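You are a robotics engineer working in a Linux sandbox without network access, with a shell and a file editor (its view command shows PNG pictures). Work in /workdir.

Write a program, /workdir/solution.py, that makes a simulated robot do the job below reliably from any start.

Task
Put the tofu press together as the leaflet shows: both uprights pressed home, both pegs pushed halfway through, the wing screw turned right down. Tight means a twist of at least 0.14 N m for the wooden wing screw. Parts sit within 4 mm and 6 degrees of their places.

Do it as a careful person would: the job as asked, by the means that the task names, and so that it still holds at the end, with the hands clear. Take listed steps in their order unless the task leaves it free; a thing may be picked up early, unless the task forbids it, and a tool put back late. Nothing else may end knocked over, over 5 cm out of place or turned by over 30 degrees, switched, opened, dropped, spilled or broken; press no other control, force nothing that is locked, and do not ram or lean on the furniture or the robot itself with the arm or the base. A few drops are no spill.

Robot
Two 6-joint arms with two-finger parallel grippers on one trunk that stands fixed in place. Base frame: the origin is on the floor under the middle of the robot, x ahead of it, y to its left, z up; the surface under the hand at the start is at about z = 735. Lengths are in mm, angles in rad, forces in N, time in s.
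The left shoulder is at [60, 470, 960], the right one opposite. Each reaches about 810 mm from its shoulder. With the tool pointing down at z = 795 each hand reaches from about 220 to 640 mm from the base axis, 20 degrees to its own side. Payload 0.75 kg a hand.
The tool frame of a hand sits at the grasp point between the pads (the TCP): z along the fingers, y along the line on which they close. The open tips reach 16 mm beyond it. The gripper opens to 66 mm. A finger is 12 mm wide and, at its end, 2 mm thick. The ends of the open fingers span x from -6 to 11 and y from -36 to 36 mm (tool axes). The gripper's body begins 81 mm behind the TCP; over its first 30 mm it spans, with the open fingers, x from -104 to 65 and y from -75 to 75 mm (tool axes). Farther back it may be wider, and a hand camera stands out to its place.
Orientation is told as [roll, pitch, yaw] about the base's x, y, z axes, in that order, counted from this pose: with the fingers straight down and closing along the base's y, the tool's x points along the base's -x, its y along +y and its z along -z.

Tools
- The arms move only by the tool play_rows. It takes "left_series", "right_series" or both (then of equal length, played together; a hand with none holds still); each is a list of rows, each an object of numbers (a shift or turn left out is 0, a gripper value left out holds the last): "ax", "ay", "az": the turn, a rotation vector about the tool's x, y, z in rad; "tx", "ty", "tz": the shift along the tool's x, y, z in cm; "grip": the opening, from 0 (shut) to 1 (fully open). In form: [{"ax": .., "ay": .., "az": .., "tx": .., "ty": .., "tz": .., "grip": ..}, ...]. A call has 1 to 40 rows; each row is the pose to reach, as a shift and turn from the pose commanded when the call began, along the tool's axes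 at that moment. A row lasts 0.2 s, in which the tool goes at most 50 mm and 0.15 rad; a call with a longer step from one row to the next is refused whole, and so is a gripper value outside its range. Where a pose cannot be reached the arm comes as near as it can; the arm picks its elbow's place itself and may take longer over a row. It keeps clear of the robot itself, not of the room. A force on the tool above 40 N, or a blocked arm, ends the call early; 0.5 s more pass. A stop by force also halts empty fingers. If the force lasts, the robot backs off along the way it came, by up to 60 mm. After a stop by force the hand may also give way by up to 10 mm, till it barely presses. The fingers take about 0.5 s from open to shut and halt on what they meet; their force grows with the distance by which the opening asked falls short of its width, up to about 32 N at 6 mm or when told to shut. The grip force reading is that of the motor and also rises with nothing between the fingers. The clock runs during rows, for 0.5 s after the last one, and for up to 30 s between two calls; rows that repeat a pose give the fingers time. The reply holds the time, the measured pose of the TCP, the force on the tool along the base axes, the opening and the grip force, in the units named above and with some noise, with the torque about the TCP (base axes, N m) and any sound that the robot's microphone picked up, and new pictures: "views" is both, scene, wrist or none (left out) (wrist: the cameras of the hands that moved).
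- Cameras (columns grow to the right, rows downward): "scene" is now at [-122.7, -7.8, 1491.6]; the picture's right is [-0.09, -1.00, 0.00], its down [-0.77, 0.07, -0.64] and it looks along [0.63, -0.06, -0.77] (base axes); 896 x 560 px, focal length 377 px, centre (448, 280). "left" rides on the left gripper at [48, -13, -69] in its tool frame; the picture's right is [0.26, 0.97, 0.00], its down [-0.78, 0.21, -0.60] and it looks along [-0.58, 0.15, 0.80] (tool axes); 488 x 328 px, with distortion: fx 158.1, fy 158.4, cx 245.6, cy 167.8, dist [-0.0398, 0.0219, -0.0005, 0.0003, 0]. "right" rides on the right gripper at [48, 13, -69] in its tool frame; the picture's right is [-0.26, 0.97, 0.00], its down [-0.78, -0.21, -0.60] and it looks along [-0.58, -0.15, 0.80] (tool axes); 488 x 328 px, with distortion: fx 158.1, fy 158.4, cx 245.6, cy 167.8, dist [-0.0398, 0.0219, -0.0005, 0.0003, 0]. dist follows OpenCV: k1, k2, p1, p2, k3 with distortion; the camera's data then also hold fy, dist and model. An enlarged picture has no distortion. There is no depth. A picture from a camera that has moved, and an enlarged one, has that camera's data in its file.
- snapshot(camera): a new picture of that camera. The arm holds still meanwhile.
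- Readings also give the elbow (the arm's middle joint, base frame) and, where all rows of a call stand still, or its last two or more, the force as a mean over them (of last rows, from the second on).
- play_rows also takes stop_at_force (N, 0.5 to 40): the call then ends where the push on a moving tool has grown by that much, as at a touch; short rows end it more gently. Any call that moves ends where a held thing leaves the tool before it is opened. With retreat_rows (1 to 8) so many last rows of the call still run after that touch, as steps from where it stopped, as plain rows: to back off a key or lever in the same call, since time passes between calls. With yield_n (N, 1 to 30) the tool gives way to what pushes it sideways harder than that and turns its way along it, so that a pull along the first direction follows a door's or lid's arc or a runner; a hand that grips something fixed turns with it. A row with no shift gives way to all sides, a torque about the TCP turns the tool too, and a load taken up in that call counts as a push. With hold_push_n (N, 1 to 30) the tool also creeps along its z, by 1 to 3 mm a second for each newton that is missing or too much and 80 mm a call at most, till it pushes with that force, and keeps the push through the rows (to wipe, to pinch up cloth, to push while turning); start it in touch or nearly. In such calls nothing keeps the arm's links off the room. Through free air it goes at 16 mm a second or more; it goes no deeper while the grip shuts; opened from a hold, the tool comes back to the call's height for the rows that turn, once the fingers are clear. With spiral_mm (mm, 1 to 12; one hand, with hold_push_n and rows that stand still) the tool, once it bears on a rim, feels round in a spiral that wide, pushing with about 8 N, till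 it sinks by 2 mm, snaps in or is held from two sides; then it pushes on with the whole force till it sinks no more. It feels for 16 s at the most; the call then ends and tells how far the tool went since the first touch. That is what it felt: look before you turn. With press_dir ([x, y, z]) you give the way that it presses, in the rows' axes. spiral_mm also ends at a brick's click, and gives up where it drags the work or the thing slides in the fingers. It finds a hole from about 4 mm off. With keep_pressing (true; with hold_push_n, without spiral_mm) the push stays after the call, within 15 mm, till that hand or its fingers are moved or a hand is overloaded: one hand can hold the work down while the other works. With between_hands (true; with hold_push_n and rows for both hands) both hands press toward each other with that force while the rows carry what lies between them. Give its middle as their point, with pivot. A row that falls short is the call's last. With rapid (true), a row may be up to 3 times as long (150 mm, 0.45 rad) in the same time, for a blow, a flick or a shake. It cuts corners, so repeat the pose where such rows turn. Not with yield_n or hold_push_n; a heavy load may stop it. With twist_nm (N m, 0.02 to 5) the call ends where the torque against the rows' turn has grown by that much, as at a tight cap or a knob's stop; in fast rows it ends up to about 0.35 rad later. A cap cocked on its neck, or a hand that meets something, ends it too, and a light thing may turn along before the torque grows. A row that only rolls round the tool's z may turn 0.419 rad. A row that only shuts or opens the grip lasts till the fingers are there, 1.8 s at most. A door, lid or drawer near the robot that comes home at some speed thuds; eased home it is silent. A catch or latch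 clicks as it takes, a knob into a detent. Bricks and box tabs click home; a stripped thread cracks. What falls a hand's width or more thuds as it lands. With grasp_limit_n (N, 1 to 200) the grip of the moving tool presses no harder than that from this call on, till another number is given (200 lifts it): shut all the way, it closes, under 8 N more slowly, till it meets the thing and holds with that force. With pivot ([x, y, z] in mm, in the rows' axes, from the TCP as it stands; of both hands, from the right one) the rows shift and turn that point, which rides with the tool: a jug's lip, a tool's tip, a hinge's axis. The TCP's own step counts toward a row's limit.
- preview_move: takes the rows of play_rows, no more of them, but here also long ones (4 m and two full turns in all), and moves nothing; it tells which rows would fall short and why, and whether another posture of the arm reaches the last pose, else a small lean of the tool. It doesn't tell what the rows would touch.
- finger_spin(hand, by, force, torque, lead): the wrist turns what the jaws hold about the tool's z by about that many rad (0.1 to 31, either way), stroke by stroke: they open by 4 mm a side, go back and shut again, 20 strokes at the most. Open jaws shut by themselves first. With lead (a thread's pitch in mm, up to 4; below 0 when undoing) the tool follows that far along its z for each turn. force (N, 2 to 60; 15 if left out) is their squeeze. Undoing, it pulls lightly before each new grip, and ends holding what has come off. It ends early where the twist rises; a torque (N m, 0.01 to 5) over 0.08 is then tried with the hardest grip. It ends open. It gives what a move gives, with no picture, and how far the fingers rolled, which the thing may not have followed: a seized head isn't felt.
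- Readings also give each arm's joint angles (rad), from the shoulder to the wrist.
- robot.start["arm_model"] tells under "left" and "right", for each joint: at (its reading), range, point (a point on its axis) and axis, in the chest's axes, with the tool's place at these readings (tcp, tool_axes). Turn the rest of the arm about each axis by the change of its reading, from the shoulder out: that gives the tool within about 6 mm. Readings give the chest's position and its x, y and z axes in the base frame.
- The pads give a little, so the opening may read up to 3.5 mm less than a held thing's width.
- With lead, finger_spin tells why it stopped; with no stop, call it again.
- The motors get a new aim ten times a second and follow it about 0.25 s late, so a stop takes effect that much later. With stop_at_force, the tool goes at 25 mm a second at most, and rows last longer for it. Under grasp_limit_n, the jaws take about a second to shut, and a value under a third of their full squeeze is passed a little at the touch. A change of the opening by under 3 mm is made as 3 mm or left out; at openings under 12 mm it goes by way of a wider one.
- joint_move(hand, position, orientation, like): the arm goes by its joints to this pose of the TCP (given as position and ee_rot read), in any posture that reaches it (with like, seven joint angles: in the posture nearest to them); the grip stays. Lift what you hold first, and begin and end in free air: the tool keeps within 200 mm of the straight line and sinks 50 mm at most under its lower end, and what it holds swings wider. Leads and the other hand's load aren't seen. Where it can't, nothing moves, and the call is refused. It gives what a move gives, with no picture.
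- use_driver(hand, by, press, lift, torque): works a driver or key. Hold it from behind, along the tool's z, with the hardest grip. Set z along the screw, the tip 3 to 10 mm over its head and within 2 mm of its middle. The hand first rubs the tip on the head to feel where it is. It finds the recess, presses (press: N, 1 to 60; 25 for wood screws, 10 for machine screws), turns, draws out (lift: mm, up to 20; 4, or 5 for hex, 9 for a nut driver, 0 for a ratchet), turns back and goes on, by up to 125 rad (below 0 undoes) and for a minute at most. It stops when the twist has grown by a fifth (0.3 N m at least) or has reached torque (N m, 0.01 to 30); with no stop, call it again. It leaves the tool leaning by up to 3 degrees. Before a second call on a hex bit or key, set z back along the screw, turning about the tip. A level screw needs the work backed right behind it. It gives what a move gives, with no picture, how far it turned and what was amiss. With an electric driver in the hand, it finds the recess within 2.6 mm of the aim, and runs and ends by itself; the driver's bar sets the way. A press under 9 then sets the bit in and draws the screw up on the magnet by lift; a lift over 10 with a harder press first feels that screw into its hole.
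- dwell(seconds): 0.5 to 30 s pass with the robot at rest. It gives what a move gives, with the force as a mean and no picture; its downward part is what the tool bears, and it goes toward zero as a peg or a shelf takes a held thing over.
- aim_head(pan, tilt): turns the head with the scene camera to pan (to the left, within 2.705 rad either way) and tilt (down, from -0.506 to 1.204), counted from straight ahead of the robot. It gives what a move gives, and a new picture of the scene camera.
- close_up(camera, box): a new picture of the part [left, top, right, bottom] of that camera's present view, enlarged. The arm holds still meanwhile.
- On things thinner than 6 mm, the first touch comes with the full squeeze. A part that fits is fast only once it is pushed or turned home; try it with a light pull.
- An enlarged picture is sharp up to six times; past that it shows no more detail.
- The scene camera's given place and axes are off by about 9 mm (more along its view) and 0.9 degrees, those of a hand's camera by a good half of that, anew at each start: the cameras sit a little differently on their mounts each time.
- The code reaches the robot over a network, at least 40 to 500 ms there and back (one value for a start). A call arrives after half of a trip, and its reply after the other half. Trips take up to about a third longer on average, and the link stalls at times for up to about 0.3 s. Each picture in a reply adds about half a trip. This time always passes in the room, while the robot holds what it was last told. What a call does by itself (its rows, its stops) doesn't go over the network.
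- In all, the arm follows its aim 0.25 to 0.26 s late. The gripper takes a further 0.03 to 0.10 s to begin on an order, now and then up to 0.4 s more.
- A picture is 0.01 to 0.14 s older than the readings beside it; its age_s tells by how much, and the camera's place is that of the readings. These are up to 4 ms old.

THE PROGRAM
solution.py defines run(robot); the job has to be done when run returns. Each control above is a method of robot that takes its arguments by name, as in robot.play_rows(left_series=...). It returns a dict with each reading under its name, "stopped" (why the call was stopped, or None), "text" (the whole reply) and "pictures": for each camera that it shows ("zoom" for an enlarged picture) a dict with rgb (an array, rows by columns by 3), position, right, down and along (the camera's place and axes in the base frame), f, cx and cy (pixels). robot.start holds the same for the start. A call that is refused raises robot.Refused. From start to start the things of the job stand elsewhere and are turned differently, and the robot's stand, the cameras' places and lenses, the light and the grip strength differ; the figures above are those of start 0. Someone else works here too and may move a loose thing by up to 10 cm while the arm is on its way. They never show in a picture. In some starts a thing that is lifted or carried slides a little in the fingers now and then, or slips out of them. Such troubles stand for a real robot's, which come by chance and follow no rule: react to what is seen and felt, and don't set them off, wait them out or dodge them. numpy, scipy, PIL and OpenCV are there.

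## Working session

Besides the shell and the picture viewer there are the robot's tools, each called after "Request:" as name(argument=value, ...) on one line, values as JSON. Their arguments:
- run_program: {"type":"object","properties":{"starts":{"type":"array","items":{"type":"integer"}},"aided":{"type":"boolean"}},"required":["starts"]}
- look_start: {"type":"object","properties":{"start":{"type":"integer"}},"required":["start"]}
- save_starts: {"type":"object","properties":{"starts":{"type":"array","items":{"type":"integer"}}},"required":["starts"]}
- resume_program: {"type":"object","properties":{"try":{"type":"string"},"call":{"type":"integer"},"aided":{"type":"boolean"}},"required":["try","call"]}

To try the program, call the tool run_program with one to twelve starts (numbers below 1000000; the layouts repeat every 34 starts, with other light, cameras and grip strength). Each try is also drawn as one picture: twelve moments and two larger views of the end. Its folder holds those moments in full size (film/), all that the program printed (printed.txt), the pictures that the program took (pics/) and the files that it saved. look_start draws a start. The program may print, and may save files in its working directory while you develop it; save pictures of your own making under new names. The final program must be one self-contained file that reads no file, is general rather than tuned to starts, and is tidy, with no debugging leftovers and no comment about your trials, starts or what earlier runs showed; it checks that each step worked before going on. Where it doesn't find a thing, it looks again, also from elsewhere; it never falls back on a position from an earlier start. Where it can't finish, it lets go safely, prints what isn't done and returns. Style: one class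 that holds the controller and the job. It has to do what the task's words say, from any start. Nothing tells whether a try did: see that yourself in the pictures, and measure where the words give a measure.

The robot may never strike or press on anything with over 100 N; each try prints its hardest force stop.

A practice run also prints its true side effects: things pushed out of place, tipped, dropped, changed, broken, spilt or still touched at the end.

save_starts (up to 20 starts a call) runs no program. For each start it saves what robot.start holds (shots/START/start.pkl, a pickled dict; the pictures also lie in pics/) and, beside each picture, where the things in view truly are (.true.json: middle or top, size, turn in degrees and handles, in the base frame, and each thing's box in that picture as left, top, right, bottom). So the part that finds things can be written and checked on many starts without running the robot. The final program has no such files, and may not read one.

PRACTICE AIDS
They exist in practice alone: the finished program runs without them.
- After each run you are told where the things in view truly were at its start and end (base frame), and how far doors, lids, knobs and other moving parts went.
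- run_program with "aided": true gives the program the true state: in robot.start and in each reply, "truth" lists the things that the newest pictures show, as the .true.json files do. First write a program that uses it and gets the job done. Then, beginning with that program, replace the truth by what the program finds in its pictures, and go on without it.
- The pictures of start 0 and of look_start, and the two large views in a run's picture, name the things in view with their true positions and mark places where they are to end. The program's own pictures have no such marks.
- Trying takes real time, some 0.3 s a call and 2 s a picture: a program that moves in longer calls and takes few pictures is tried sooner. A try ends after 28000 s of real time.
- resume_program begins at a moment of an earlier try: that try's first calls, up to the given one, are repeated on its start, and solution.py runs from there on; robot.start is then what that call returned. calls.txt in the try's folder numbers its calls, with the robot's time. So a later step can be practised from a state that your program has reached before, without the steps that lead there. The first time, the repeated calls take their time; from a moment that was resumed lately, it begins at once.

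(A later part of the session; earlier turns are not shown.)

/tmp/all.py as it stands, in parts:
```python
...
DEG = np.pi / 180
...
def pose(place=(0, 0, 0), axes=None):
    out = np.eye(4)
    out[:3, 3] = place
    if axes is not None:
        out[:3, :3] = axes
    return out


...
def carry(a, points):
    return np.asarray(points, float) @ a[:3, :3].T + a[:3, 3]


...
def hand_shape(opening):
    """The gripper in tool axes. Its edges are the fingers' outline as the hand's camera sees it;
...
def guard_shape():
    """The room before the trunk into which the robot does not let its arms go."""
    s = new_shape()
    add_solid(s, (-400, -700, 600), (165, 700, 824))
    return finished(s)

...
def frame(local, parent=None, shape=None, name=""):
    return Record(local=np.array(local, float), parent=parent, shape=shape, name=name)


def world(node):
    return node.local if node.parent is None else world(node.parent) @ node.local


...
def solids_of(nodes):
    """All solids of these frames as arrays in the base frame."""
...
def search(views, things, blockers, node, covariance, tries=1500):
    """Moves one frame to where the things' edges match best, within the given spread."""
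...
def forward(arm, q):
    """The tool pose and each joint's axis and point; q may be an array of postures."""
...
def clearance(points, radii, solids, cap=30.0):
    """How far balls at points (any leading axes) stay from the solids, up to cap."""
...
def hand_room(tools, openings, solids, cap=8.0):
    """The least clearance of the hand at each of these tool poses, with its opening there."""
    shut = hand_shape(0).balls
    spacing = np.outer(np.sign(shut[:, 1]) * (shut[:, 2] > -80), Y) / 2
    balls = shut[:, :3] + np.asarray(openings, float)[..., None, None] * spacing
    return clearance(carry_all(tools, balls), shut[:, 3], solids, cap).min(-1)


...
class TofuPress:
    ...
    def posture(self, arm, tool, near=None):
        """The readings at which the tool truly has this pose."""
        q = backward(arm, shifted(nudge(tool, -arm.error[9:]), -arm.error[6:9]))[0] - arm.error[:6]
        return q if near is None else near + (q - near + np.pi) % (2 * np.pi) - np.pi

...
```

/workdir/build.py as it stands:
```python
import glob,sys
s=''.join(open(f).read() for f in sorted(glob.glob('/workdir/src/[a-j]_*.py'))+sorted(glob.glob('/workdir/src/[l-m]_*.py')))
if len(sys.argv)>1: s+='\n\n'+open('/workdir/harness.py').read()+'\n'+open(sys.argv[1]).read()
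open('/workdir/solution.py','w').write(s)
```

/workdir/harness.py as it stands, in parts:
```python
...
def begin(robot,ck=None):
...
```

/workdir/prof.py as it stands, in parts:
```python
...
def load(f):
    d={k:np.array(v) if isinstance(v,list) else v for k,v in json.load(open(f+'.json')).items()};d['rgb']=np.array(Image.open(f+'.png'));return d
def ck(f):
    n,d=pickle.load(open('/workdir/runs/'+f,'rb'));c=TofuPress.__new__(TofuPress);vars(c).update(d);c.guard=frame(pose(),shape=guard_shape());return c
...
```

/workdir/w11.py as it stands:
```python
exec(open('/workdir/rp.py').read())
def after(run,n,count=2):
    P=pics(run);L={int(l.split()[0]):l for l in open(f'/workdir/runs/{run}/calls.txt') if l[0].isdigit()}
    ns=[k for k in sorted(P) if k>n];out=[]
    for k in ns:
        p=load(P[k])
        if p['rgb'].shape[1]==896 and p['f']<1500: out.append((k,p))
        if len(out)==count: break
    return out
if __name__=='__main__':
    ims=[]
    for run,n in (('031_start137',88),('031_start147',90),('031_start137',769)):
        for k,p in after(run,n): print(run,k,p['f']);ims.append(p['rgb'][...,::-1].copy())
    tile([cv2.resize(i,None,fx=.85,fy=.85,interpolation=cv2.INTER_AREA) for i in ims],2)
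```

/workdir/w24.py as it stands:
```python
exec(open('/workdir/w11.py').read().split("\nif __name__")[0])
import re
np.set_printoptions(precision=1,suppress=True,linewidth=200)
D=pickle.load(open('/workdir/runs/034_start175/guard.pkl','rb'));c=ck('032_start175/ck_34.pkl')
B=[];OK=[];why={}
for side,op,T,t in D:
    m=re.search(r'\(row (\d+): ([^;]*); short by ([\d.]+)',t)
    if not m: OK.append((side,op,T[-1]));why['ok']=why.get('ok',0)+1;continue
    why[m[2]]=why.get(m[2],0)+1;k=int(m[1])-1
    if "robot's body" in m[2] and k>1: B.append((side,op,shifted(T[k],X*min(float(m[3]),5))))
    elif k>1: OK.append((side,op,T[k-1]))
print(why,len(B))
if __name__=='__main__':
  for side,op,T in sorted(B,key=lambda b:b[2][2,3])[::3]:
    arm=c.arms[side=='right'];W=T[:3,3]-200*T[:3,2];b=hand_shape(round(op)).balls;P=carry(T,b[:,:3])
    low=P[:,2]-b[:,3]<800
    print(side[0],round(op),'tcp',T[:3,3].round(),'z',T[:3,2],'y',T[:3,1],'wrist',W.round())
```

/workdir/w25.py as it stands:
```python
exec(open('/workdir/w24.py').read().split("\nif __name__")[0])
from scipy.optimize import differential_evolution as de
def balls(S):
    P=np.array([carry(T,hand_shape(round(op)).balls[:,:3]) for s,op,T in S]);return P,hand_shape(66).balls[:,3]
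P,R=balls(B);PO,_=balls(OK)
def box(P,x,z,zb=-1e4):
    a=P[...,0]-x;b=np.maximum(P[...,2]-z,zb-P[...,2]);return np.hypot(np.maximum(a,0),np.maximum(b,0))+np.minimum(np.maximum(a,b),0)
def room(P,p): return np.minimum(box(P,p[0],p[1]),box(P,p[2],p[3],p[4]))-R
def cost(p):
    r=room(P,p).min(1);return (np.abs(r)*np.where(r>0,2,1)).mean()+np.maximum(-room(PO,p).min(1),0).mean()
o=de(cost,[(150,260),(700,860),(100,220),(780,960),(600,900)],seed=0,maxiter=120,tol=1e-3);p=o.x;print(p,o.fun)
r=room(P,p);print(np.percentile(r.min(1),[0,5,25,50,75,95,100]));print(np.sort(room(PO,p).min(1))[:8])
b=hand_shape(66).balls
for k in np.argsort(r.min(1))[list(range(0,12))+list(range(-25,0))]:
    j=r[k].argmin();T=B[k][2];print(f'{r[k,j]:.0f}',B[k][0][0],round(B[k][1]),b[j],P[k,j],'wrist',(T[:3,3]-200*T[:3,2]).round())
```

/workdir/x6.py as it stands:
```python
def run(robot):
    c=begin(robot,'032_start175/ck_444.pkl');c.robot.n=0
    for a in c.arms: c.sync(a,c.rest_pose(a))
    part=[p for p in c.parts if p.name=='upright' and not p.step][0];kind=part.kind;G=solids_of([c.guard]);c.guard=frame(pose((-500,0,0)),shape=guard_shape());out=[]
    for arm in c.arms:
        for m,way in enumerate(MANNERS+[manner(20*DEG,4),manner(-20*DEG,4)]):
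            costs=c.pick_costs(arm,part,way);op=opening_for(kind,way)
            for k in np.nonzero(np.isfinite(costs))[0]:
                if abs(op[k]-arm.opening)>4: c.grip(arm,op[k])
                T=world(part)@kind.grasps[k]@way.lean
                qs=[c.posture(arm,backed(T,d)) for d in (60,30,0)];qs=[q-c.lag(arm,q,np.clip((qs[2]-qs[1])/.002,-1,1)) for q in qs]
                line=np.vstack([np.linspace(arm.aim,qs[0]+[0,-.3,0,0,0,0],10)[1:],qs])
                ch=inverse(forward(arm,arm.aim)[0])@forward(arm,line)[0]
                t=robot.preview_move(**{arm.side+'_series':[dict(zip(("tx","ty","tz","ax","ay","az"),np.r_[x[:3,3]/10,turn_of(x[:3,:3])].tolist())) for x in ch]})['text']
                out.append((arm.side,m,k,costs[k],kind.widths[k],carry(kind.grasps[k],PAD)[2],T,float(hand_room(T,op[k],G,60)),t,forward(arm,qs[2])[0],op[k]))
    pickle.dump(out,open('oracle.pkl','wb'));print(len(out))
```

View /workdir/runs/036_start187/film.png

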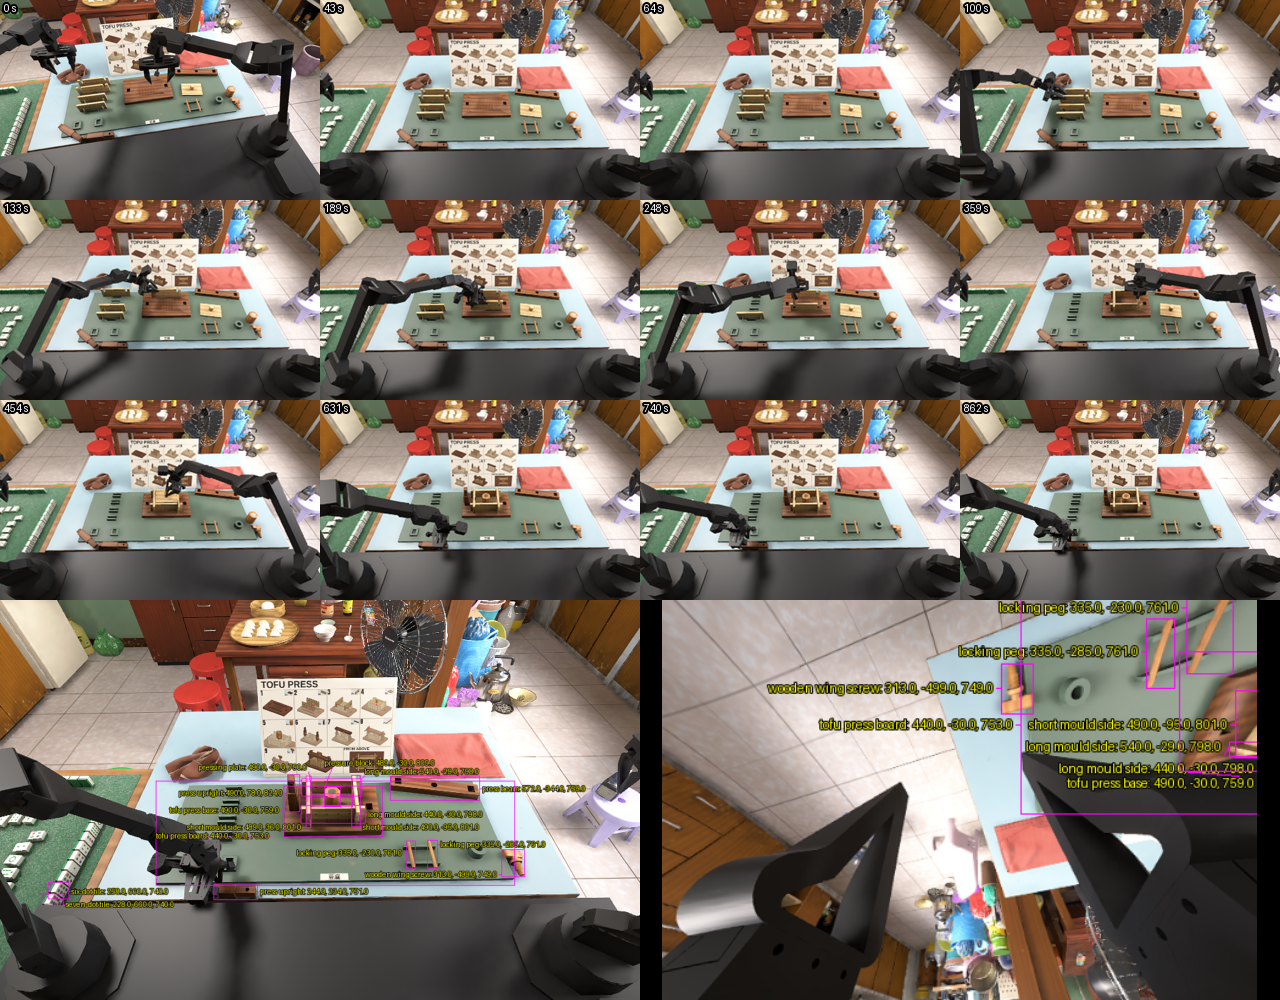

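```bash
cd /workdir; cat rp.py | head -40; cat harness.py; cat > w28.py <<'EOF'
exec(open('/workdir/w11.py').read().split("\nif __name__")[0])
np.set_printoptions(precision=1,suppress=True,linewidth=200)
G=solids_of([frame(pose(),shape=guard_shape())])
for n in (372,382,395,410,423,450,462,474,487,514):
    c=ck(f'036_start187/ck_{n}.pkl');arm=c.arms[0]
    part=[p for p in c.parts if p.name=='upright' and not p.step][0]
    print(n,'err',arm.error[6:9],arm.error[:6]/DEG,'part',world(part)[:3,3], 'op',arm.opening)
    if c.failures:
        T=c.failures[-1];read=forward(arm,c.posture(arm,T))[0]
        b=hand_shape(round(arm.opening)).balls;P=carry(read,b[:,:3]);r=clearance(P,b[:,3],G,60)
        print('   true',T[:3,3],T[:3,2],T[:3,0],'read',read[:3,3],read[:3,2],'room',r.min(),b[r.argmin()],P[r.argmin()], 'now',forward(arm,arm.q)[0][:3,3],float(hand_room(forward(arm,arm.q)[0],arm.opening,G,60)))
EOF
export OMP_NUM_THREADS=1 OPENBLAS_NUM_THREADS=1; python3 w28.py; python3 w25.py | head -50
```

```text
exec(open('/workdir/prof.py').read().split("if __name__")[0])
def pics(run):
    L=[l.split() for l in open(f'/workdir/runs/{run}/calls.txt') if l[0].isdigit()];ns=[int(l[0]) for l in L if l[-1]=='close_up']
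    fs=sorted(glob.glob(f'/workdir/runs/{run}/pics/*zoom.png'),key=lambda f:int(f.split('/')[-1].split('_')[0]))
    print(len(ns),len(fs));return dict(zip(ns,[f[:-4] for f in fs]))
def at(c,log,n):
    for m,side,q0,t,q,*_ in log:
        if m<=n: a=c.arms[side=='right'];a.q=q
    for a in c.arms: c.pose_arm(a)
def feedpics(c,P,ns):
    it=iter(ns);c.picture=lambda eye,*a,**k:new_view(load(P[next(it)]),eye)
import pickle,os,time,sys,traceback
np.set_printoptions(precision=1,suppress=True,linewidth=200)
_d=open('/workdir/dev.py').read();exec(_d[_d.index('def draw'):])
U=np.array([1,1,1,57.3,57.3,57.3])
class Counted:
    def __init__(s,r,n=0): s.r=r;s.n=n;s.start=r.start;s.Refused=r.Refused;s.t=0
    def __getattr__(s,k):
        f=getattr(s.r,k)
        def g(**a):
            o=f(**a);s.n+=1;s.t=o.get('time_s',s.t);s.last=o
            if o.get('stopped'): print('   STOPPED',s.n,k,o['stopped'])
            return o
        return g
sz=lambda g:f'{length(g[:3]):.1f}/{length(g[3:])/DEG:.1f}'
class Dev(TofuPress):
    def look(s,arms,parts,points,**k):
        nodes=[a.tool for a in arms]+[p for p in parts if not any(a.held is p for a in arms)]+[a.held for a in arms if a.held];b0=s.base.local.copy();before=[n.local.copy() for n in nodes]
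        r=super().look(arms,parts,points,**k)
        th=[s.base,s.board]+[p for p in s.parts if p.step or any(p is n for n in nodes)]
        os.makedirs('looks',exist_ok=True)
        tile([draw(v,th,s.blockers(),560/v.size[1]) for v in r.views],len(r.views),f'looks/{s.robot.n:04d}.jpg')
        print(f'  look {s.robot.n} all {r.share(*th):.2f} base {r.share(s.base):.2f} {sz(gap(b0,s.base.local))}',*[f"| {n.name or 'tool'} {sz(gap(b,n.local))}"+(f' {r.share(n):.2f}' if n.name else '') for n,b in zip(nodes,before)])
        return r
    def follow(s,arm,postures,*a,**k):
        q0=arm.q.copy();b=arm.bias.copy();r=super().follow(arm,postures,*a,**k)
        s.log.append((s.robot.n,arm.side,q0,np.array(postures)[-1],arm.q.copy(),arm.aim.copy(),b,a,k,arm.force));return r
    def take(s,reply):
        r=super().take(reply)
        for l in reply.get('text','').split('\n'):
            if l.startswith('heard'): print('   SOUND',getattr(s.robot,'n',0),l)
        return r
    def slide(s,arm,target,pace=8.0,free=True):
        super().slide(arm,target,pace,free)
        if getattr(s,'cur',None) and arm.held and hasattr(arm.held,'home') and not free:
            m=s.misfit(arm.held,s.cur);s.trace.append(f'{m.out:.1f}/{m.aside:.1f}')
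    def settle(s,arm,target,tolerance=1.0,points=(PAD,),*a,**k):
        n=s.robot.n;ok=super().settle(arm,target,tolerance,points,*a,**k)
        if not ok or s.robot.n-n>2: print(f'  settle {s.robot.n} x{s.robot.n-n} {ok} tol {tolerance} miss {np.linalg.norm(s.misplaced(arm,target,points),axis=1).max():.1f}')
        return ok
    def feed(s,arm,part,step,*a,**k):
        s.cur=step;m=s.misfit(part,step);s.trace=[f'{m.out:.1f}/{m.aside:.1f}']
        try: return super().feed(arm,part,step,*a,**k)
        finally: s.cur=None;print('  feed',s.robot.n,*s.trace,'F',arm.force)
    def plan_pick(s,part,step):
        t=time.time();o=super().plan_pick(part,step);k=part.kind;g=k.grasps[o.index]
        if not getattr(s,'quiet',0): print(f'  plan {part.name} {o.arm.side} cost {o.cost:.1f} way {o.way.cost} direct {o.direct} w{k.widths[o.index]} pad {carry(g,PAD)} tilt {np.arccos(-(world(part)@g)[2,2])/DEG:.0f} ({time.time()-t:.1f}s)')
        return o
    def plan_meeting(s,giver,part,step):
        t=time.time();o=super().plan_meeting(giver,part,step)
        if o is None: print('  no meeting');return o
        k=part.kind;g=k.grasps[o.index]
        print(f'  meet cost {o.cost:.1f} w{k.widths[o.index]} pad {carry(g,PAD)} at {o.place[:3,3]} ({time.time()-t:.1f}s)');return o
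    def close_on(s,arm,part,*a,**k):
        super().close_on(arm,part,*a,**k);print(f"  grasp {s.robot.n} {arm.side} w{part.width} gap {arm.opening} F{s.robot.last[arm.side+'_grasp_force']} tilt {np.arccos(-arm.tool.local[2,2])/DEG:.0f}")
    def let_go(s,arm,*a):
        p=arm.held
        if p.step and p.parent is arm.tool: s.rep(p.step,'held')
        super().let_go(arm,*a)
    def stroke(s,arm,step,angle):
        r=super().stroke(arm,step,angle)
        print(f'  stroke {s.robot.n} {angle/DEG:.0f} halted {r} out {s.misfit(step.part,step).out:.1f} head {heading(world(step.part))/DEG:.0f} base {heading(s.base.local)/DEG:.1f} Tz {arm.torque[2]:.2f} gap {arm.opening}');return r
    def find(s,kind,views):
        p=super().find(kind,views);print('  find',s.robot.n,kind.name,*((p.local[:3,3],p.local[:3,2],f'{p.merit:.2f}') if p else ['NONE']));return p
    def forget(s,p): print('  forget',p.name);super().forget(p)
    def best_match(s,views,node,*a):
        r=super().best_match(views,node,*a);print(f'  best_match {s.robot.n} {node.name or "base"} {r:.2f}');return r
    def take_wing(s,step):
        p=super().take_wing(step)
        if p.ahead: print(f'  ahead {p.ahead/DEG:.0f}')
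        return p
    def tamp(s,step): s.rep(step,'TAMP');return super().tamp(step)
    def push_through(s,step): s.rep(step,'PUSH');return super().push_through(step)
    def lay_aside(s,*a): print('  LAY ASIDE',s.robot.n);s.quiet=True;super().lay_aside(*a);s.quiet=False
    def recover(s,step,th):
        s.ntr=getattr(s,'ntr',0)+1;s.save('trouble')
        if s.ntr>9 or time.time()-T0>6000: print('CAP');raise SystemExit
        super().recover(step,th);s.show(f'looks/rec{s.robot.n}',s.survey()) if 0 else None
    def review(s,views,step):
        super().review(views,step);s.show(f'looks/{s.robot.n:04d}',views)
    def prepare(s):
        if not s.steps:
            super().prepare();print('  base',s.base.local[:3,3],*[a.error[:6]/DEG for a in s.arms]);s.save('prepared')
    def carry_out(s,step):
        if step.done and not s.steps[-1].done: return
        print('##',step.name)
        if getattr(s,'troubled',False):
            s.troubled=False
            try: TofuPress.recover(s,step,False)
            except Trouble as t: print(t)
        super().carry_out(step);s.rep(step,'DONE');s.save()
        if step.name==getattr(s,'until',None): raise SystemExit
    def put(s,arm,step): s.save('fetched');super().put(arm,step)
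    def wind_down(s,step): s.save('wind');super().wind_down(step)
    def run(s):
        try: super().run()
        except SystemExit: pass
        finally:
            for st in s.steps:
                if st.part: s.rep(st,'END')
            if s.base: print('base',s.base.local[:3,3],f'{heading(s.base.local)/DEG:.1f} t={s.robot.t} calls {s.robot.n} real={time.time()-T0:.0f}')
    def rep(s,step,tag=''):
        m=s.misfit(step.part,step);print(f' {tag} {step.name}: out {m.out:.1f} lag {m.lag:.1f} aside {m.aside:.1f} askew {m.askew/DEG:.1f}')
    def save(s,name=''):
        d={k:v for k,v in vars(s).items() if k!='robot'}
        pickle.dump((s.robot.n,d),open(f'ck_{s.robot.n}.pkl','wb'));print(f'== ck {s.robot.n} {name} t={s.robot.t} real={time.time()-T0:.0f}');sys.stdout.flush()
    def show(s,name,views,things=None):
        tile([draw(v,things or [s.base,s.board]+s.parts,s.blockers()) for v in views],2,name+'.jpg')
def begin(robot,ck=None):
    global T0;T0=time.time()
    if ck is None:
        c=Dev(Counted(robot));c.log=[];return c
    n,d=pickle.load(open('/workdir/runs/'+ck,'rb'));c=Dev.__new__(Dev);c.failures=[];c.tight=False;vars(c).update(d);c.robot=Counted(robot,n)
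    fresh=kinds_of_part();c.until=None
    for k,v in vars(c.kinds).items(): vars(v).update(vars(getattr(fresh,k)))
    for p in c.parts: p.shape=p.kind.shape;p.widest=getattr(p,'widest',66);p.merit=getattr(p,'merit',1)
    c.base.shape=base_shape();c.board.shape=board_shape();c.guard=frame(pose(),shape=guard_shape())
    if not hasattr(c.table,'fronts'): c.table.fronts=np.full(100,130)
    old=c.steps;c.steps=[];c.lay_out_steps()
    for a,b in zip(old,c.steps):
        b.part=a.part;b.begun=getattr(a,'begun',False);b.done=getattr(a,'done',bool(a.part) and a is not old[-1])
        if a.part: a.part.step=b;a.part.home=pose(b.home[:3,3],a.part.home[:3,:3])
    return c
372 err [-0.  -0.6  0.5] [ 0.4  0.1  0.1 -2.4  0.7  5.2] part [240.4 235.8 751.5] op 40.0
382 err [-0.  -0.6  0.3] [ 0.4  0.1  0.2 -2.4  0.7  5.2] part [240.8 235.9 750.8] op 34.0
   true [238.2 172.3 759.4] [-0.  0. -1.] [0. 1. 0.] read [238.8 167.8 761. ] [-0. -0. -1.] room 8.613177 [-11. -64. -90.  21.] [175.1 164.7 851.8] now [238.3 168.7 761.3] 8.506909370422363
395 err [ 0.  -0.5  0.3] [ 0.4  0.1  0.2 -2.4  0.7  5.2] part [240.8 235.8 750.9] op 34.0
   true [238.8 179.5 758.9] [ 0. -0. -1.] [-0. -1.  0.] read [239.4 174.5 759.6] [-0. -0. -1.] room 6.916221 [ 11.  64. -90.  21.] [175.1 171.9 850. ] now [239.2 174.2 761.5] 9.220744132995605
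410 err [-0.  -0.5  0.2] [ 0.4  0.1  0.2 -2.4  0.8  5.2] part [240.7 235.9 750.8] op 34.0
   true [238.5 172.3 759.1] [-0. -0. -1.] [ 0.  1. -0.] read [239.2 167.9 760.4] [-0. -0. -1.] room 8.031203 [-11. -64. -90.  21.] [175.3 165.3 851.1] now [239.1 168.3 761.6] 9.305303573608398
423 err [ 0.  -0.5  0.3] [ 0.4  0.1  0.2 -2.4  0.8  5.2] part [240.8 235.8 750.8] op 34.0
   true [238.7 179.5 758.9] [-0. -0. -1.] [-0. -1.  0.] read [239.4 174.5 759.7] [-0. -0. -1.] room 7.45786 [ 11.  64. -90.  21.] [175.6 171.9 850.4] now [238.4 175.9 763.3] 11.27894401550293
450 err [ 0.1 -0.5  0.2] [ 0.4  0.1  0.2 -2.4  0.7  5.2] part [240.5 235.8 751. ] op 34.0
   true [241.7 261.3 758.7] [-0. -0. -1.] [-0. -1.  0.] read [243.7 256.6 759.6] [-0. -0. -1.] room 8.551065 [ 11.  64. -90.  21.] [179.3 253.6 849.9] now [243.5 256.9 764.1] 12.951469421386719
462 err [ 0.1 -0.5  0.2] [ 0.4  0.1  0.2 -2.4  0.7  5.2] part [240.6 235.9 750.9] op 34.0
   true [241.8 270.3 758.8] [-0. -0. -1.] [ 0.  1. -0.] read [243.9 266.4 759.5] [-0. -0. -1.] room 8.39391 [-11. -64. -90.  21.] [179.2 263.4 849.7] now [244.  266.3 764. ] 12.73532772064209
474 err [-0.  -0.5  0.2] [ 0.4  0.1  0.2 -2.4  0.7  5.2] part [240.7 235.9 750.8] op 34.0
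   true [238.4 172.4 758.9] [ 0. -0. -1.] [ 0.  1. -0.] read [239.2 168.1 760.2] [-0. -0. -1.] room 7.789949 [-11. -64. -90.  21.] [175.3 165.1 850.9] now [238.5 168.3 763.8] 11.439204216003418
487 err [-0.  -0.5  0.2] [ 0.4  0.1  0.2 -2.4  0.7  5.2] part [240.8 235.8 750.8] op 34.0
   true [238.8 179.5 758.9] [-0. -0. -1.] [-0. -1.  0.] read [239.4 174.6 759.6] [-0. -0. -1.] room 7.311331 [ 11.  64. -90.  21.] [175.5 171.9 850.3] now [239.4 174.7 762.1] 10.26206111907959
514 err [ 0.1 -0.5  0.2] [ 0.4  0.1  0.2 -2.4  0.7  5.2] part [240.5 235.8 750.9] op 34.0
   true [241.7 261.3 758.7] [-0. -0. -1.] [-0. -1.  0.] read [243.6 256.6 759.4] [-0. -0. -1.] room 8.349684 [ 11.  64. -90.  21.] [179.2 253.6 849.7] now [244.5 256.6 764.1] 13.81292724609375
{"the arm would meet the robot's body": 186, 'ok': 39, 'joint 6 at its end (1 is at the shoulder)': 33, 'joint 4 at its end (1 is at the shoulder)': 2} 184
[185.  736.4 175.3 835.6 629.2] 9.35129512855613
[-24.3 -16.9  -7.7  -1.9   1.2  13.6  50. ]
[-1.9 -1.1  1.6  2.5  2.6  2.7  3.7  3.9]
-24 r 66 [ 50. -16. -91.  24.] [ 175.  -117.5  811.7] wrist [ 153. -109.  930.]
-23 r 66 [ -96.    0. -121.   36.] [ 188.7 -502.4  771.1] wrist [ 209. -511.  893.]
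-21 r 66 [ 50. -16. -91.  24.] [ 178.  -116.1  809.2] wrist [152. -97. 926.]
-21 l 66 [ -96.    0. -121.   36.] [190.4 110.5 823.2] wrist [240. 137. 934.]
-19 r 66 [ 50. -16. -91.  24.] [ 180.2 -142.5  835.7] wrist [ 241. -114.  936.]
-19 l 66 [ -96.    0. -121.   36.] [192.1 296.1 839.1] wrist [236. 325. 952.]
-18 r 66 [ -96.    0. -121.   36.] [193.  -30.4 812.6] wrist [242. -35. 927.]
-18 l 20 [  -8.    0. -200.   42.] [199.1  -2.4 835.1] wrist [200.   5. 832.]
-17 l 66 [ -96.    0. -121.   36.] [194.1 378.2 795.4] wrist [260. 318. 883.]
-17 l 20 [ 50.  16. -91.  24.] [173.5 379.8 842.4] wrist [201. 430. 949.]
-16 l 66 [ 50. -16. -91.  24.] [183.5 478.8 832.9] wrist [183. 514. 949.]
-15 r 66 [ 50. -16. -91.  24.] [ 176.5 -361.5  844.9] wrist [ 200. -342.  962.]
3 l 66 [-17.7 -50.3 -64.   13.3] [191.5 303.9 837.1] wrist [250. 290. 970.]
3 l 66 [  7.4 -34.8  14.4   1.7] [180.  170.  801.1] wrist [328. 265. 928.]
4 l 66 [ 7.4 34.8 14.4  1.7] [180.6 383.5 786.9] wrist [320. 377. 954.]
4 l 66 [ -0.6 -34.8  14.4   1.7] [180.8  97.4 800.3] wrist [327. 104. 961.]
4 l 20 [  7.4 -34.8  14.4   1.7] [181.  302.2 784.9] wrist [332. 352. 929.]
4 l 66 [ 12.7  49.9 -47.   13.8] [193.4 337.1 830.6] wrist [277. 273. 953.]
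5 r 66 [ 11. -64. -90.  21.] [187.   12.3 858.3] wrist [240.  14. 974.]
5 r 66 [  7.4 -34.8  14.4   1.7] [ 181.7 -268.8  775.2] wrist [ 285. -263.  966.]
6 l 66 [ 12.7 -49.9 -47.   13.8] [195.  371.  820.1] wrist [252. 387. 970.]
6 l 20 [ -96.    0. -121.   36.] [204.4 328.9 865.9] wrist [248. 368. 975.]
9 l 66 [  9.4  40.9 -10.    6.8] [188.9 420.8 842.5] wrist [ 217.  484. 1024.]
9 r 20 [ -6.  -40.9 -10.    6.8] [ 189.2 -437.4  842.2] wrist [ 217. -356. 1013.]
9 l 66 [ -96.    0. -121.   36.] [219.4 644.6 845.2] wrist [169. 661. 958.]
12 l 20 [-11.  64. -90.  21.] [192.6 429.8 863.1] wrist [236. 446. 982.]
12 r 66 [-14.2 -49.9 -47.   13.8] [ 200.9 -376.7  825.6] wrist [ 275. -392.  968.]
14 r 66 [ 11.5 -47.1 -35.   11.7] [ 187.9 -387.7  857.8] wrist [ 147. -374. 1024.]
14 r 66 [ -96.    0. -121.   36.] [ 179.5 -407.6  885.4] wrist [ 271. -399.  969.]
18 r 20 [  7.4 -34.8  14.4   1.7] [ 168.5 -393.3  855.1] wrist [ 115. -342. 1057.]
22 l 66 [ 50. -16. -91.  24.] [183.3 479.6 880.7] wrist [237. 489. 989.]
26 l 66 [-0.6 34.8 14.4  1.7] [174.  437.9 863. ] wrist [ 211.  468. 1075.]
33 r 20 [  7.4 -34.8  14.4   1.7] [ 195.4 -452.2  863.3] wrist [ 148. -387. 1063.]
33 r 66 [-14.2  49.9 -47.   13.8] [ 217.9 -465.   854.8] wrist [ 214. -417. 1009.]
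36 r 66 [  7.4 -34.8  14.4   1.7] [ 210.9 -477.   848.4] wrist [ 340. -429. 1017.]
37 r 66 [-0.6 34.8 14.4  1.7] [ 172.8 -430.7  874.5] wrist [ 158. -365. 1081.]
50 r 66 [ -7.5  42.6 -17.    8.1] [ 227.2 -456.9  861.7] wrist [ 225. -543. 1029.]
```

```bash
cd /workdir; sed -e "s#032_start175/ck_444.pkl#036_start187/ck_372.pkl#" -e "s#MANNERS+\[manner(20\*DEG,4),manner(-20\*DEG,4)\]#MANNERS#" -e "s#c.robot.n=0#c.robot.n=0;c.guard_costs=lambda a,t,o:0#" x6.py > x7.py; python3 - <<'EOF'
s=open('/workdir/x7.py').read()
s=s.replace("c=begin(robot,'036_start187/ck_372.pkl')","c=begin(robot,'036_start187/ck_372.pkl')")
open('/workdir/x7.py','w').write(s)
EOF
cat x7.py; python3 build.py x7.py; cat runs/035_start175/calls.txt | head -5; cat src/m_run.py
```

```text
def run(robot):
    c=begin(robot,'036_start187/ck_372.pkl');c.robot.n=0;c.guard_costs=lambda a,t,o:0
    for a in c.arms: c.sync(a,c.rest_pose(a))
    part=[p for p in c.parts if p.name=='upright' and not p.step][0];kind=part.kind;G=solids_of([c.guard]);c.guard=frame(pose((-500,0,0)),shape=guard_shape());out=[]
    for arm in c.arms:
        for m,way in enumerate(MANNERS):
            costs=c.pick_costs(arm,part,way);op=opening_for(kind,way)
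            for k in np.nonzero(np.isfinite(costs))[0]:
                if abs(op[k]-arm.opening)>4: c.grip(arm,op[k])
                T=world(part)@kind.grasps[k]@way.lean
                qs=[c.posture(arm,backed(T,d)) for d in (60,30,0)];qs=[q-c.lag(arm,q,np.clip((qs[2]-qs[1])/.002,-1,1)) for q in qs]
                line=np.vstack([np.linspace(arm.aim,qs[0]+[0,-.3,0,0,0,0],10)[1:],qs])
                ch=inverse(forward(arm,arm.aim)[0])@forward(arm,line)[0]
                t=robot.preview_move(**{arm.side+'_series':[dict(zip(("tx","ty","tz","ax","ay","az"),np.r_[x[:3,3]/10,turn_of(x[:3,:3])].tolist())) for x in ch]})['text']
                out.append((arm.side,m,k,costs[k],kind.widths[k],carry(kind.grasps[k],PAD)[2],T,float(hand_room(T,op[k],G,60)),t,forward(arm,qs[2])[0],op[k]))
    pickle.dump(out,open('oracle.pkl','wb'));print(len(out))
1 3.9 s joint_move
2 6.5 s joint_move
3 7.7 s play_rows
4 7.8 s preview_move
5 7.8 s preview_move

    # ------------------------------------------------------------ after trouble

    def forget(self, part):
        if part.step:
            part.step.part = None
        self.parts = [other for other in self.parts if other is not part]

    def back_out(self, arm, step):
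        """Draws a held part out of its place, or away from whatever else it is near."""
        misfit = self.misfit(arm.held, step)
        if misfit.aside < 15 and misfit.out < step.entry + 15:
            self.slide(arm, shifted(arm.tool.local, (misfit.out - step.entry - 20) * self.way_in(step)), 5.0)
        else:
            self.withdraw(arm)

    def sits_well(self, arm):
        """Finds how a part now sits in the fingers, which it may have swung in; tells whether it could."""
        part = arm.held
        views = [self.picture(eye, self.outline(part), 30) for eye in (arm.eye, self.head)]
        swings = [pose(PAD, turn(angle * DEG * Y)) @ pose(-PAD) @ part.local for angle in (0, -25, 25, -55, 55)]
        return self.best_match(views, part, swings, swinging(part, 6, 10)) > 0.58 and self.holds_firmly(arm)

    def review_base(self, views):
        """Seeks the base, more and more widely, till it matches well."""
        start, best = self.base.local.copy(), (0.5, None)
        for shift in (2, 7, 15, 35, 60):
            share = self.best_match(views, self.base, [start, self.base.local.copy()], sliding(shift, min(0.5 * shift, 12)))
            if share > best[0] + 0.03:
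                best = (share, self.base.local)
            if share > 0.76:
                break
        self.base.local = start if best[1] is None else best[1]
        if best[1] is None:
            raise Trouble("the base is not in sight")

    def review_place(self, step):
        """Looks whether a step's part is in its place, whatever was believed."""
        part = step.part or self.new_part(step.kind, step.home)
        if not step.part:
            part.parent, part.home = self.base, step.home
            self.parts.append(part)
        outs = {step.lasts[0], self.misfit(part, step).out if step.part else step.lasts[-1]}
        yaws = range(0, 180, 30) if step.kind is self.kinds.screw else [0]
        starts = [part.local] + [inverse(self.base.local) @ self.goal(step, out) @ pose(axes=turn(yaw * DEG * Z))
                                 for yaw in yaws for out in outs]
        views = [self.picture(self.head, self.outline(part), 25)]
        if self.best_match(views, part, starts, self.wandering(part, 5, 10)) > (0.62 if step.part else 0.7):
            part.step, step.part = step, part
            part.home = min(step.home @ part.kind.twins, key=lambda home: length(gap(home, part.local)[3:]))
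        else:
            self.forget(part)

    def review(self, views, step):
        """Checks the loose parts against these pictures, and seeks those that are gone. One that was
        on its way in and is found nowhere else for certain may have dropped into its place."""
        for part in [part for part in self.parts if part.parent is None]:
            start, doubt = part.local.copy(), part.doubt + self.wandering(part, 1.5, 2)
            result = self.match(views, [part], [part], [start], [doubt])
            part.local, part.doubt = start, doubt
            if result.seen(part) > 8 and result.share(part) < 0.5:
                self.forget(part)
        empty_handed = not any(arm.held for arm in self.arms)
        if empty_handed and step.part:
            self.review_place(step)
        self.find_parts(views)
        doubtful = [part for part in self.parts if part.kind is step.kind and not part.step
                    and (part.merit < 0.55 or self.on_base(part))]
        if empty_handed and step.begun and not step.part and (doubtful or self.missing(step.kind)):
            self.review_place(step)
            if self.missing(step.kind) < 0:
                self.forget(min(doubtful, key=lambda part: part.merit))

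    def recover(self, step, thorough):
        """Frees the hands and looks at everything anew. When thorough, or where the step's part is
        not found, that is also done from above with the hands' cameras."""
        for arm in sorted(self.arms, key=lambda arm: bool(arm.held)):
            if arm.held and arm.held.step:
                self.let_go(arm)
            elif arm.held and arm.opening < 2.5:
                self.forget(arm.held)
                arm.held = None
            if arm.held:
                arm.held.width = min(arm.held.width, arm.opening + 2)
                self.back_out(arm, step)
                if not self.sits_well(arm) or thorough:
                    self.lay_aside(arm, step)
            else:
                self.withdraw(arm)
                self.park(arm)
        views = self.survey()
        self.review_base(views)
        self.review(views, step)
        for arm in self.arms:
            if not any(hand.held for hand in self.arms) and (thorough or self.missing(step.kind)):
                self.review(self.overlook(arm), step)
                self.park(arm)

    # ------------------------------------------------------------ the job

    def prepare(self):
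        """Finds the kit and its parts, and learns how far off the arms' readings are."""
        self.lay_out_steps()
        for arm in self.arms:
            self.sync(arm, self.rest_pose(arm))
        views = self.find_kit(0.0, 0.85) or self.find_kit(0.12, 0.75) or self.find_kit(-0.12, 0.95)
        if not views:
            raise Trouble("the press's base was not found")
        self.find_parts(views)
        self.note_clutter(views)
        for arm in self.arms:
            self.calibrate(arm)
            self.park(arm)

    def complete(self, step):
        """Does what is left to do of a step, and checks that its part is home."""
        kind, kinds, arms = step.kind, self.kinds, []
        if not step.part:
            self.sounds, arms = [], [self.fetch(step)]
            self.put(arms[0], step)
            if kind is kinds.upright:
                self.press(arms[0], step, world(step.part)[:3, 3], 23)
            self.let_go(arms[0])
            if among(kind, (kinds.short, kinds.plate)) and self.misfit(step.part, step).out > 4:
                self.follow_fall(arms[0], step)
        part = step.part
        for mends in range(4):
            if kind is kinds.peg:
                self.bed_in(step)
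                if arms:
                    self.park(arms.pop())
            if self.look_at(arms, part, step).share(part) < 0.62 and arms:
                raise Trouble(f"the {part.name} is not clearly seen in its place")
            misfit = self.misfit(part, step)
            if misfit.aside > 4.5 or misfit.askew > 15 * DEG or misfit.lag > step.entry - 1.5:
                break
            if kind is kinds.screw:
                return self.wind_down(step)
            near = abs(misfit.out if kind is kinds.peg else misfit.lag) < 2.0 + 0.4 * mends and misfit.askew < 5 * DEG
            if near and (kind is not kinds.upright or self.snapped() or mends > 1):
                return
            if mends < 3 and (kind is kinds.peg or misfit.lag > -2):
                arms = [self.push_through(step) if kind is kinds.peg else self.tamp(step)]
            elif arms:
                self.park(arms.pop())
        attach(part, None)
        part.step = step.part = None
        raise Trouble(f"the {part.name} does not sit in its place")

    def carry_out(self, step):
        self.failures, step.done = [], False
        for attempt in range(10):
            try:
                if attempt:
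                    self.recover(step, attempt % 4 == 0)
                self.complete(step)
                step.done = True
                return
            except (Trouble, self.robot.Refused) as trouble:
                print(f"{step.name}: {trouble}")
        raise Trouble(f"the {step.name} could not be fitted")

    def clear_hands(self):
        """Lets go of whatever is held, safely, and takes the arms out of the way."""
        for arm in sorted(self.arms, key=lambda arm: bool(arm.held)):
            try:
                if arm.held and arm.held.step:
                    self.let_go(arm)
                elif arm.held and arm.opening > 2.5:
                    arm.held.width = arm.opening
                    step = next(step for step in self.steps if not step.done)
                    self.back_out(arm, step)
                    self.lay_aside(arm, step)
                arm.held = None
                self.withdraw(arm)
                self.park(arm)
            except (Trouble, self.robot.Refused) as trouble:
                print(trouble)

    def last_look(self):
        """Checks, with the hands clear, that the parts that can be seen have stayed in their places."""
        parts = [step.part for step in self.steps if step.done]
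        for part in parts:
            part.doubt = part.doubt + self.wandering(part, 1.0, 1.0)
        seen = self.look([], parts, np.vstack([self.outline(part) for part in parts]))
        for part in parts:
            misfit = self.misfit(part, part.step)
            if seen.seen(part) > 8 and (seen.share(part) < 0.3 or np.hypot(misfit.out, misfit.aside) > 4):
                part.step.done = False

    def run(self):
        try:
            self.prepare()
            for step in self.steps:
                self.carry_out(step)
            self.clear_hands()
            for step in self.steps:
                if step.kind is self.kinds.peg:
                    self.carry_out(step)
            self.clear_hands()
            self.last_look()
        except (Trouble, self.robot.Refused) as trouble:
            print(trouble)
            if self.base:
                self.clear_hands()
        left = [step.name for step in self.steps if not step.done]
        print("Not done: " + ", ".join(left) if left else "The tofu press is put together.")


def run(robot):
    TofuPress(robot).run()
```

Request:
resume_program(try="036_start187", call=3)

```text
start 187: the program ran to its end; ended at 58 s after 285 calls; force stops 0; side effects: none; picture: runs/037_start187/film.png
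truly, at the start (base frame, mm): long mould side middle [575.0, 270.0, 780.0], turned -90.0 degrees; short mould side middle [460.0, 270.0, 777.0], turned -90.0 degrees; locking peg middle [335.0, -230.0, 761.0], turned -90.0 degrees; long mould side middle [520.0, 270.0, 780.0], turned -90.0 degrees; short mould side middle [405.0, 270.0, 777.0], turned -90.0 degrees; locking peg middle [335.0, -285.0, 761.0], turned -90.0 degrees; pressing plate middle [449.0, -282.0, 766.0], turned -99.0 degrees; pressure block middle [380.0, -479.0, 775.0], turned 133.0 degrees; press beam middle [572.0, -344.0, 759.0], turned -100.0 degrees; press upright middle [281.0, 370.0, 760.0], turned 128.0 degrees; press upright middle [244.0, 234.0, 751.0], turned 178.0 degrees; wooden wing screw middle [313.0, -499.0, 749.0], turned 92.0 degrees; tofu press board middle [440.0, -30.0, 753.0], turned -90.0 degrees; tofu press base middle [490.0, -30.0, 759.0], turned -90.0 degrees; tea cloth middle [713.0, 405.0, 754.0], its own corners [[748.0, 460.0, 736.0], [735.0, 341.0, 736.0], [698.0, 419.0, 776.0], [701.0, 518.0, 736.0]], 24% lying open; tofu press leaflet middle [744.0, -22.0, 868.0], turned -90.0 degrees
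truly, at the end (base frame, mm): long mould side middle [575.0, 270.0, 780.0], turned -90.0 degrees; short mould side middle [460.0, 270.0, 777.0], turned -90.0 degrees; locking peg middle [335.0, -230.0, 761.0], turned -90.0 degrees; long mould side middle [520.0, 270.0, 780.0], turned -90.0 degrees; short mould side middle [405.0, 270.0, 777.0], turned -90.0 degrees; locking peg middle [335.0, -285.0, 761.0], turned -90.0 degrees; pressing plate middle [449.0, -282.0, 766.0], turned -99.0 degrees; pressure block middle [380.0, -479.0, 775.0], turned 133.0 degrees; press beam middle [572.0, -344.0, 759.0], turned -100.0 degrees; press upright middle [281.0, 370.0, 760.0], turned 128.0 degrees; press upright middle [244.0, 234.0, 751.0], turned 178.0 degrees; wooden wing screw middle [313.0, -499.0, 749.0], turned 92.0 degrees; five-dot tile middle [289.0, 660.0, 740.0], turned 0.0 degrees; one-bamboo tile middle [319.0, 660.0, 740.0], turned 0.0 degrees; six-dot tile middle [258.0, 660.0, 740.0], turned -1.0 degrees; four-dot tile middle [350.0, 660.0, 740.0], turned -1.0 degrees
276
```

```bash
cd /workdir; cat > w27.py <<'EOF'
exec(open('/workdir/w11.py').read().split("\nif __name__")[0])
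import re,sys
np.set_printoptions(precision=2,suppress=True,linewidth=200)
G=solids_of([frame(pose(),shape=guard_shape())])
for f in sys.argv[1:]:
  O=pickle.load(open(f'runs/{f}/oracle.pkl','rb'))
  print(f,sum('short by' not in o[8] for o in O),len(O))
  for side,m,k,cost,w,pz,T,room,t,A,op in sorted(O,key=lambda o:-float(hand_room(o[9],o[10],G,60)))[:60]:
    s=re.search(r'row (\d+): ([^;]*); short by ([\d.]+)',t)
    b=hand_shape(round(op)).balls;P=carry(A,b[:,:3]);r=clearance(P,b[:,3],G,60)
    print(side[0],m,f'c{cost:.1f} w{w:.0f} z{pz:.0f} aim {r.min():.0f}',b[r.argmin(),:3].round(),P[r.argmin()].round(),T[:3,2],(s[1],s[2][-12:],s[3]) if s else 'OK')
EOF
python3 w27.py 037_start187
```

```text
037_start187 58 276
l 4 c7.9 w26 z-38 aim 14 [ 11. -64. -90.] [185. 299. 852.] [-0.01 -0.17 -0.98] OK
l 4 c7.7 w26 z-22 aim 13 [ 11. -64. -90.] [184. 283. 852.] [-0.01 -0.17 -0.98] OK
l 4 c6.9 w18 z60 aim 13 [ 11. -64. -90.] [175. 187. 857.] [-0.  0. -1.] OK
l 4 c7.0 w18 z60 aim 13 [-11.  64. -90.] [176. 194. 856.] [-0.  0. -1.] OK
l 4 c7.6 w26 z-6 aim 13 [ 11. -64. -90.] [183. 267. 853.] [-0.01 -0.17 -0.98] OK
l 4 c6.9 w18 z38 aim 13 [ 11. -64. -90.] [176. 209. 856.] [-0.  0. -1.] OK
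l 4 c7.0 w18 z38 aim 13 [-11.  64. -90.] [176. 216. 856.] [-0.  0. -1.] OK
l 4 c6.9 w26 z10 aim 13 [ 11. -64. -90.] [177. 237. 856.] [-0.  0. -1.] OK
l 4 c7.5 w26 z10 aim 13 [ 11. -64. -90.] [183. 251. 853.] [-0.01 -0.17 -0.98] OK
l 4 c7.0 w26 z10 aim 13 [ 11.  64. -90.] [176. 222. 856.] [-0.  0. -1.] OK
l 4 c7.0 w26 z-6 aim 13 [-11. -64. -90.] [176. 231. 856.] [-0.  0. -1.] OK
l 4 c7.0 w26 z-6 aim 13 [ 11.  64. -90.] [176. 238. 856.] [-0.  0. -1.] OK
l 4 c7.1 w26 z-22 aim 13 [-11. -64. -90.] [177. 247. 856.] [-0.  0. -1.] OK
l 4 c7.2 w26 z-38 aim 13 [ 11.  64. -90.] [178. 270. 856.] [-0.  0. -1.] OK
l 4 c7.1 w26 z-22 aim 13 [ 11.  64. -90.] [177. 254. 856.] [-0.  0. -1.] OK
l 4 c7.2 w26 z-38 aim 13 [-11. -64. -90.] [177. 263. 856.] [-0.  0. -1.] OK
l 4 c7.3 w18 z38 aim 13 [ 11. -64. -90.] [181. 222. 854.] [-0.01 -0.17 -0.98] OK
l 4 c7.2 w18 z60 aim 13 [ 11. -64. -90.] [180. 200. 854.] [-0.01 -0.17 -0.98] OK
l 4 c7.9 w26 z-38 aim 13 [-11.  64. -90.] [185. 306. 851.] [-0.01 -0.17 -0.98] OK
l 4 c7.8 w26 z-22 aim 12 [-11.  64. -90.] [185. 290. 851.] [-0.01 -0.17 -0.98] OK
l 4 c7.7 w26 z-6 aim 12 [-11.  64. -90.] [184. 274. 851.] [-0.01 -0.17 -0.98] OK
l 4 c7.5 w26 z10 aim 12 [-11.  64. -90.] [183. 258. 852.] [-0.01 -0.17 -0.98] OK
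l 4 c7.3 w18 z60 aim 12 [-11.  64. -90.] [180. 207. 853.] [-0.01 -0.17 -0.98] OK
l 4 c7.0 w18 z60 aim 11 [ 11.  64. -90.] [173. 155. 855.] [ 0.    0.17 -0.98] OK
l 4 c6.9 w18 z38 aim 11 [ 11.  64. -90.] [174. 177. 855.] [ 0.    0.17 -0.98] OK
l 4 c6.9 w26 z10 aim 11 [ 11.  64. -90.] [175. 205. 855.] [ 0.    0.17 -0.98] OK
l 4 c6.9 w26 z-6 aim 11 [ 11.  64. -90.] [175. 221. 854.] [ 0.    0.17 -0.98] OK
l 4 c7.0 w26 z-22 aim 11 [ 11.  64. -90.] [176. 237. 854.] [ 0.    0.17 -0.98] OK
l 4 c7.0 w26 z-38 aim 11 [ 11.  64. -90.] [176. 253. 854.] [ 0.    0.17 -0.98] OK
l 4 c6.8 w18 z60 aim 10 [-11. -64. -90.] [173. 148. 854.] [ 0.    0.17 -0.98] OK
l 4 c6.8 w18 z38 aim 10 [-11. -64. -90.] [173. 170. 854.] [ 0.    0.17 -0.98] OK
l 3 c6.4 w26 z-38 aim 10 [ 11. -64. -90.] [185. 299. 848.] [-0.01 -0.17 -0.98] ('12', "robot's body", '5.0')
l 4 c6.8 w26 z10 aim 10 [-11. -64. -90.] [174. 198. 853.] [ 0.    0.17 -0.98] OK
l 4 c6.8 w26 z-6 aim 10 [-11. -64. -90.] [175. 214. 853.] [ 0.    0.17 -0.98] OK
l 3 c6.2 w26 z-22 aim 10 [ 11. -64. -90.] [184. 282. 848.] [-0.01 -0.17 -0.98] ('12', "robot's body", '5.0')
l 4 c6.8 w26 z-22 aim 10 [-11. -64. -90.] [176. 230. 853.] [ 0.    0.17 -0.98] OK
l 4 c6.9 w26 z-38 aim 10 [-11. -64. -90.] [176. 246. 853.] [ 0.    0.17 -0.98] OK
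l 3 c6.0 w26 z-6 aim 10 [ 11. -64. -90.] [183. 266. 848.] [-0.01 -0.17 -0.98] ('12', "robot's body", '5.0')
l 0 c3.9 w26 z-6 aim 10 [ 11. -64. -90.] [183. 266. 848.] [-0.01 -0.17 -0.98] ('12', "robot's body", '5.0')
l 4 c8.1 w26 z-38 aim 9 [ 11. -64. -90.] [187. 318. 845.] [-0.01 -0.34 -0.94] ('12', "robot's body", '6.0')
l 0 c3.1 w26 z10 aim 9 [ 11. -64. -90.] [183. 250. 849.] [-0.01 -0.17 -0.98] ('12', "robot's body", '5.0')
l 3 c5.8 w26 z10 aim 9 [ 11. -64. -90.] [183. 250. 849.] [-0.01 -0.17 -0.98] ('12', "robot's body", '5.0')
l 3 c6.6 w26 z-38 aim 9 [-11.  64. -90.] [186. 306. 846.] [-0.01 -0.17 -0.98] ('12', "robot's body", '8.0')
l 4 c8.1 w26 z-22 aim 9 [ 11. -64. -90.] [186. 301. 845.] [-0.01 -0.34 -0.94] ('12', "robot's body", '8.0')
l 3 c5.4 w18 z38 aim 9 [ 11. -64. -90.] [181. 222. 849.] [-0.01 -0.17 -0.98] ('12', "robot's body", '5.0')
l 0 c1.5 w18 z38 aim 9 [ 11. -64. -90.] [181. 222. 849.] [-0.01 -0.17 -0.98] ('12', "robot's body", '5.0')
l 3 c5.0 w18 z60 aim 9 [ 11. -64. -90.] [175. 187. 852.] [-0.  0. -1.] OK
l 0 c1.0 w18 z60 aim 9 [ 11. -64. -90.] [175. 187. 852.] [-0.  0. -1.] OK
l 3 c5.1 w18 z60 aim 9 [-11.  64. -90.] [176. 194. 852.] [-0.  0. -1.] OK
l 0 c1.1 w18 z60 aim 9 [-11.  64. -90.] [176. 194. 852.] [-0.  0. -1.] OK
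l 3 c6.3 w26 z-22 aim 9 [-11.  64. -90.] [185. 289. 847.] [-0.01 -0.17 -0.98] ('12', "robot's body", '8.0')
l 3 c5.3 w18 z60 aim 9 [ 11. -64. -90.] [180. 199. 850.] [-0.01 -0.17 -0.98] ('12', "robot's body", '4.0')
l 0 c1.3 w18 z60 aim 9 [ 11. -64. -90.] [180. 199. 850.] [-0.01 -0.17 -0.98] ('12', "robot's body", '4.0')
l 3 c5.0 w18 z38 aim 9 [-11. -64. -90.] [175. 187. 852.] [-0.  0. -1.] OK
l 0 c1.0 w18 z38 aim 9 [-11. -64. -90.] [175. 187. 852.] [-0.  0. -1.] OK
l 0 c1.1 w18 z38 aim 9 [ 11.  64. -90.] [175. 194. 852.] [-0.  0. -1.] OK
l 3 c5.0 w18 z38 aim 9 [ 11.  64. -90.] [175. 194. 852.] [-0.  0. -1.] OK
l 3 c5.6 w26 z-38 aim 9 [ 11.  64. -90.] [178. 270. 851.] [-0.  0. -1.] OK
l 3 c5.6 w26 z-38 aim 9 [-11. -64. -90.] [177. 263. 851.] [-0.  0. -1.] OK
l 0 c2.3 w26 z10 aim 9 [-11. -64. -90.] [176. 215. 852.] [-0.  0. -1.] OK
```

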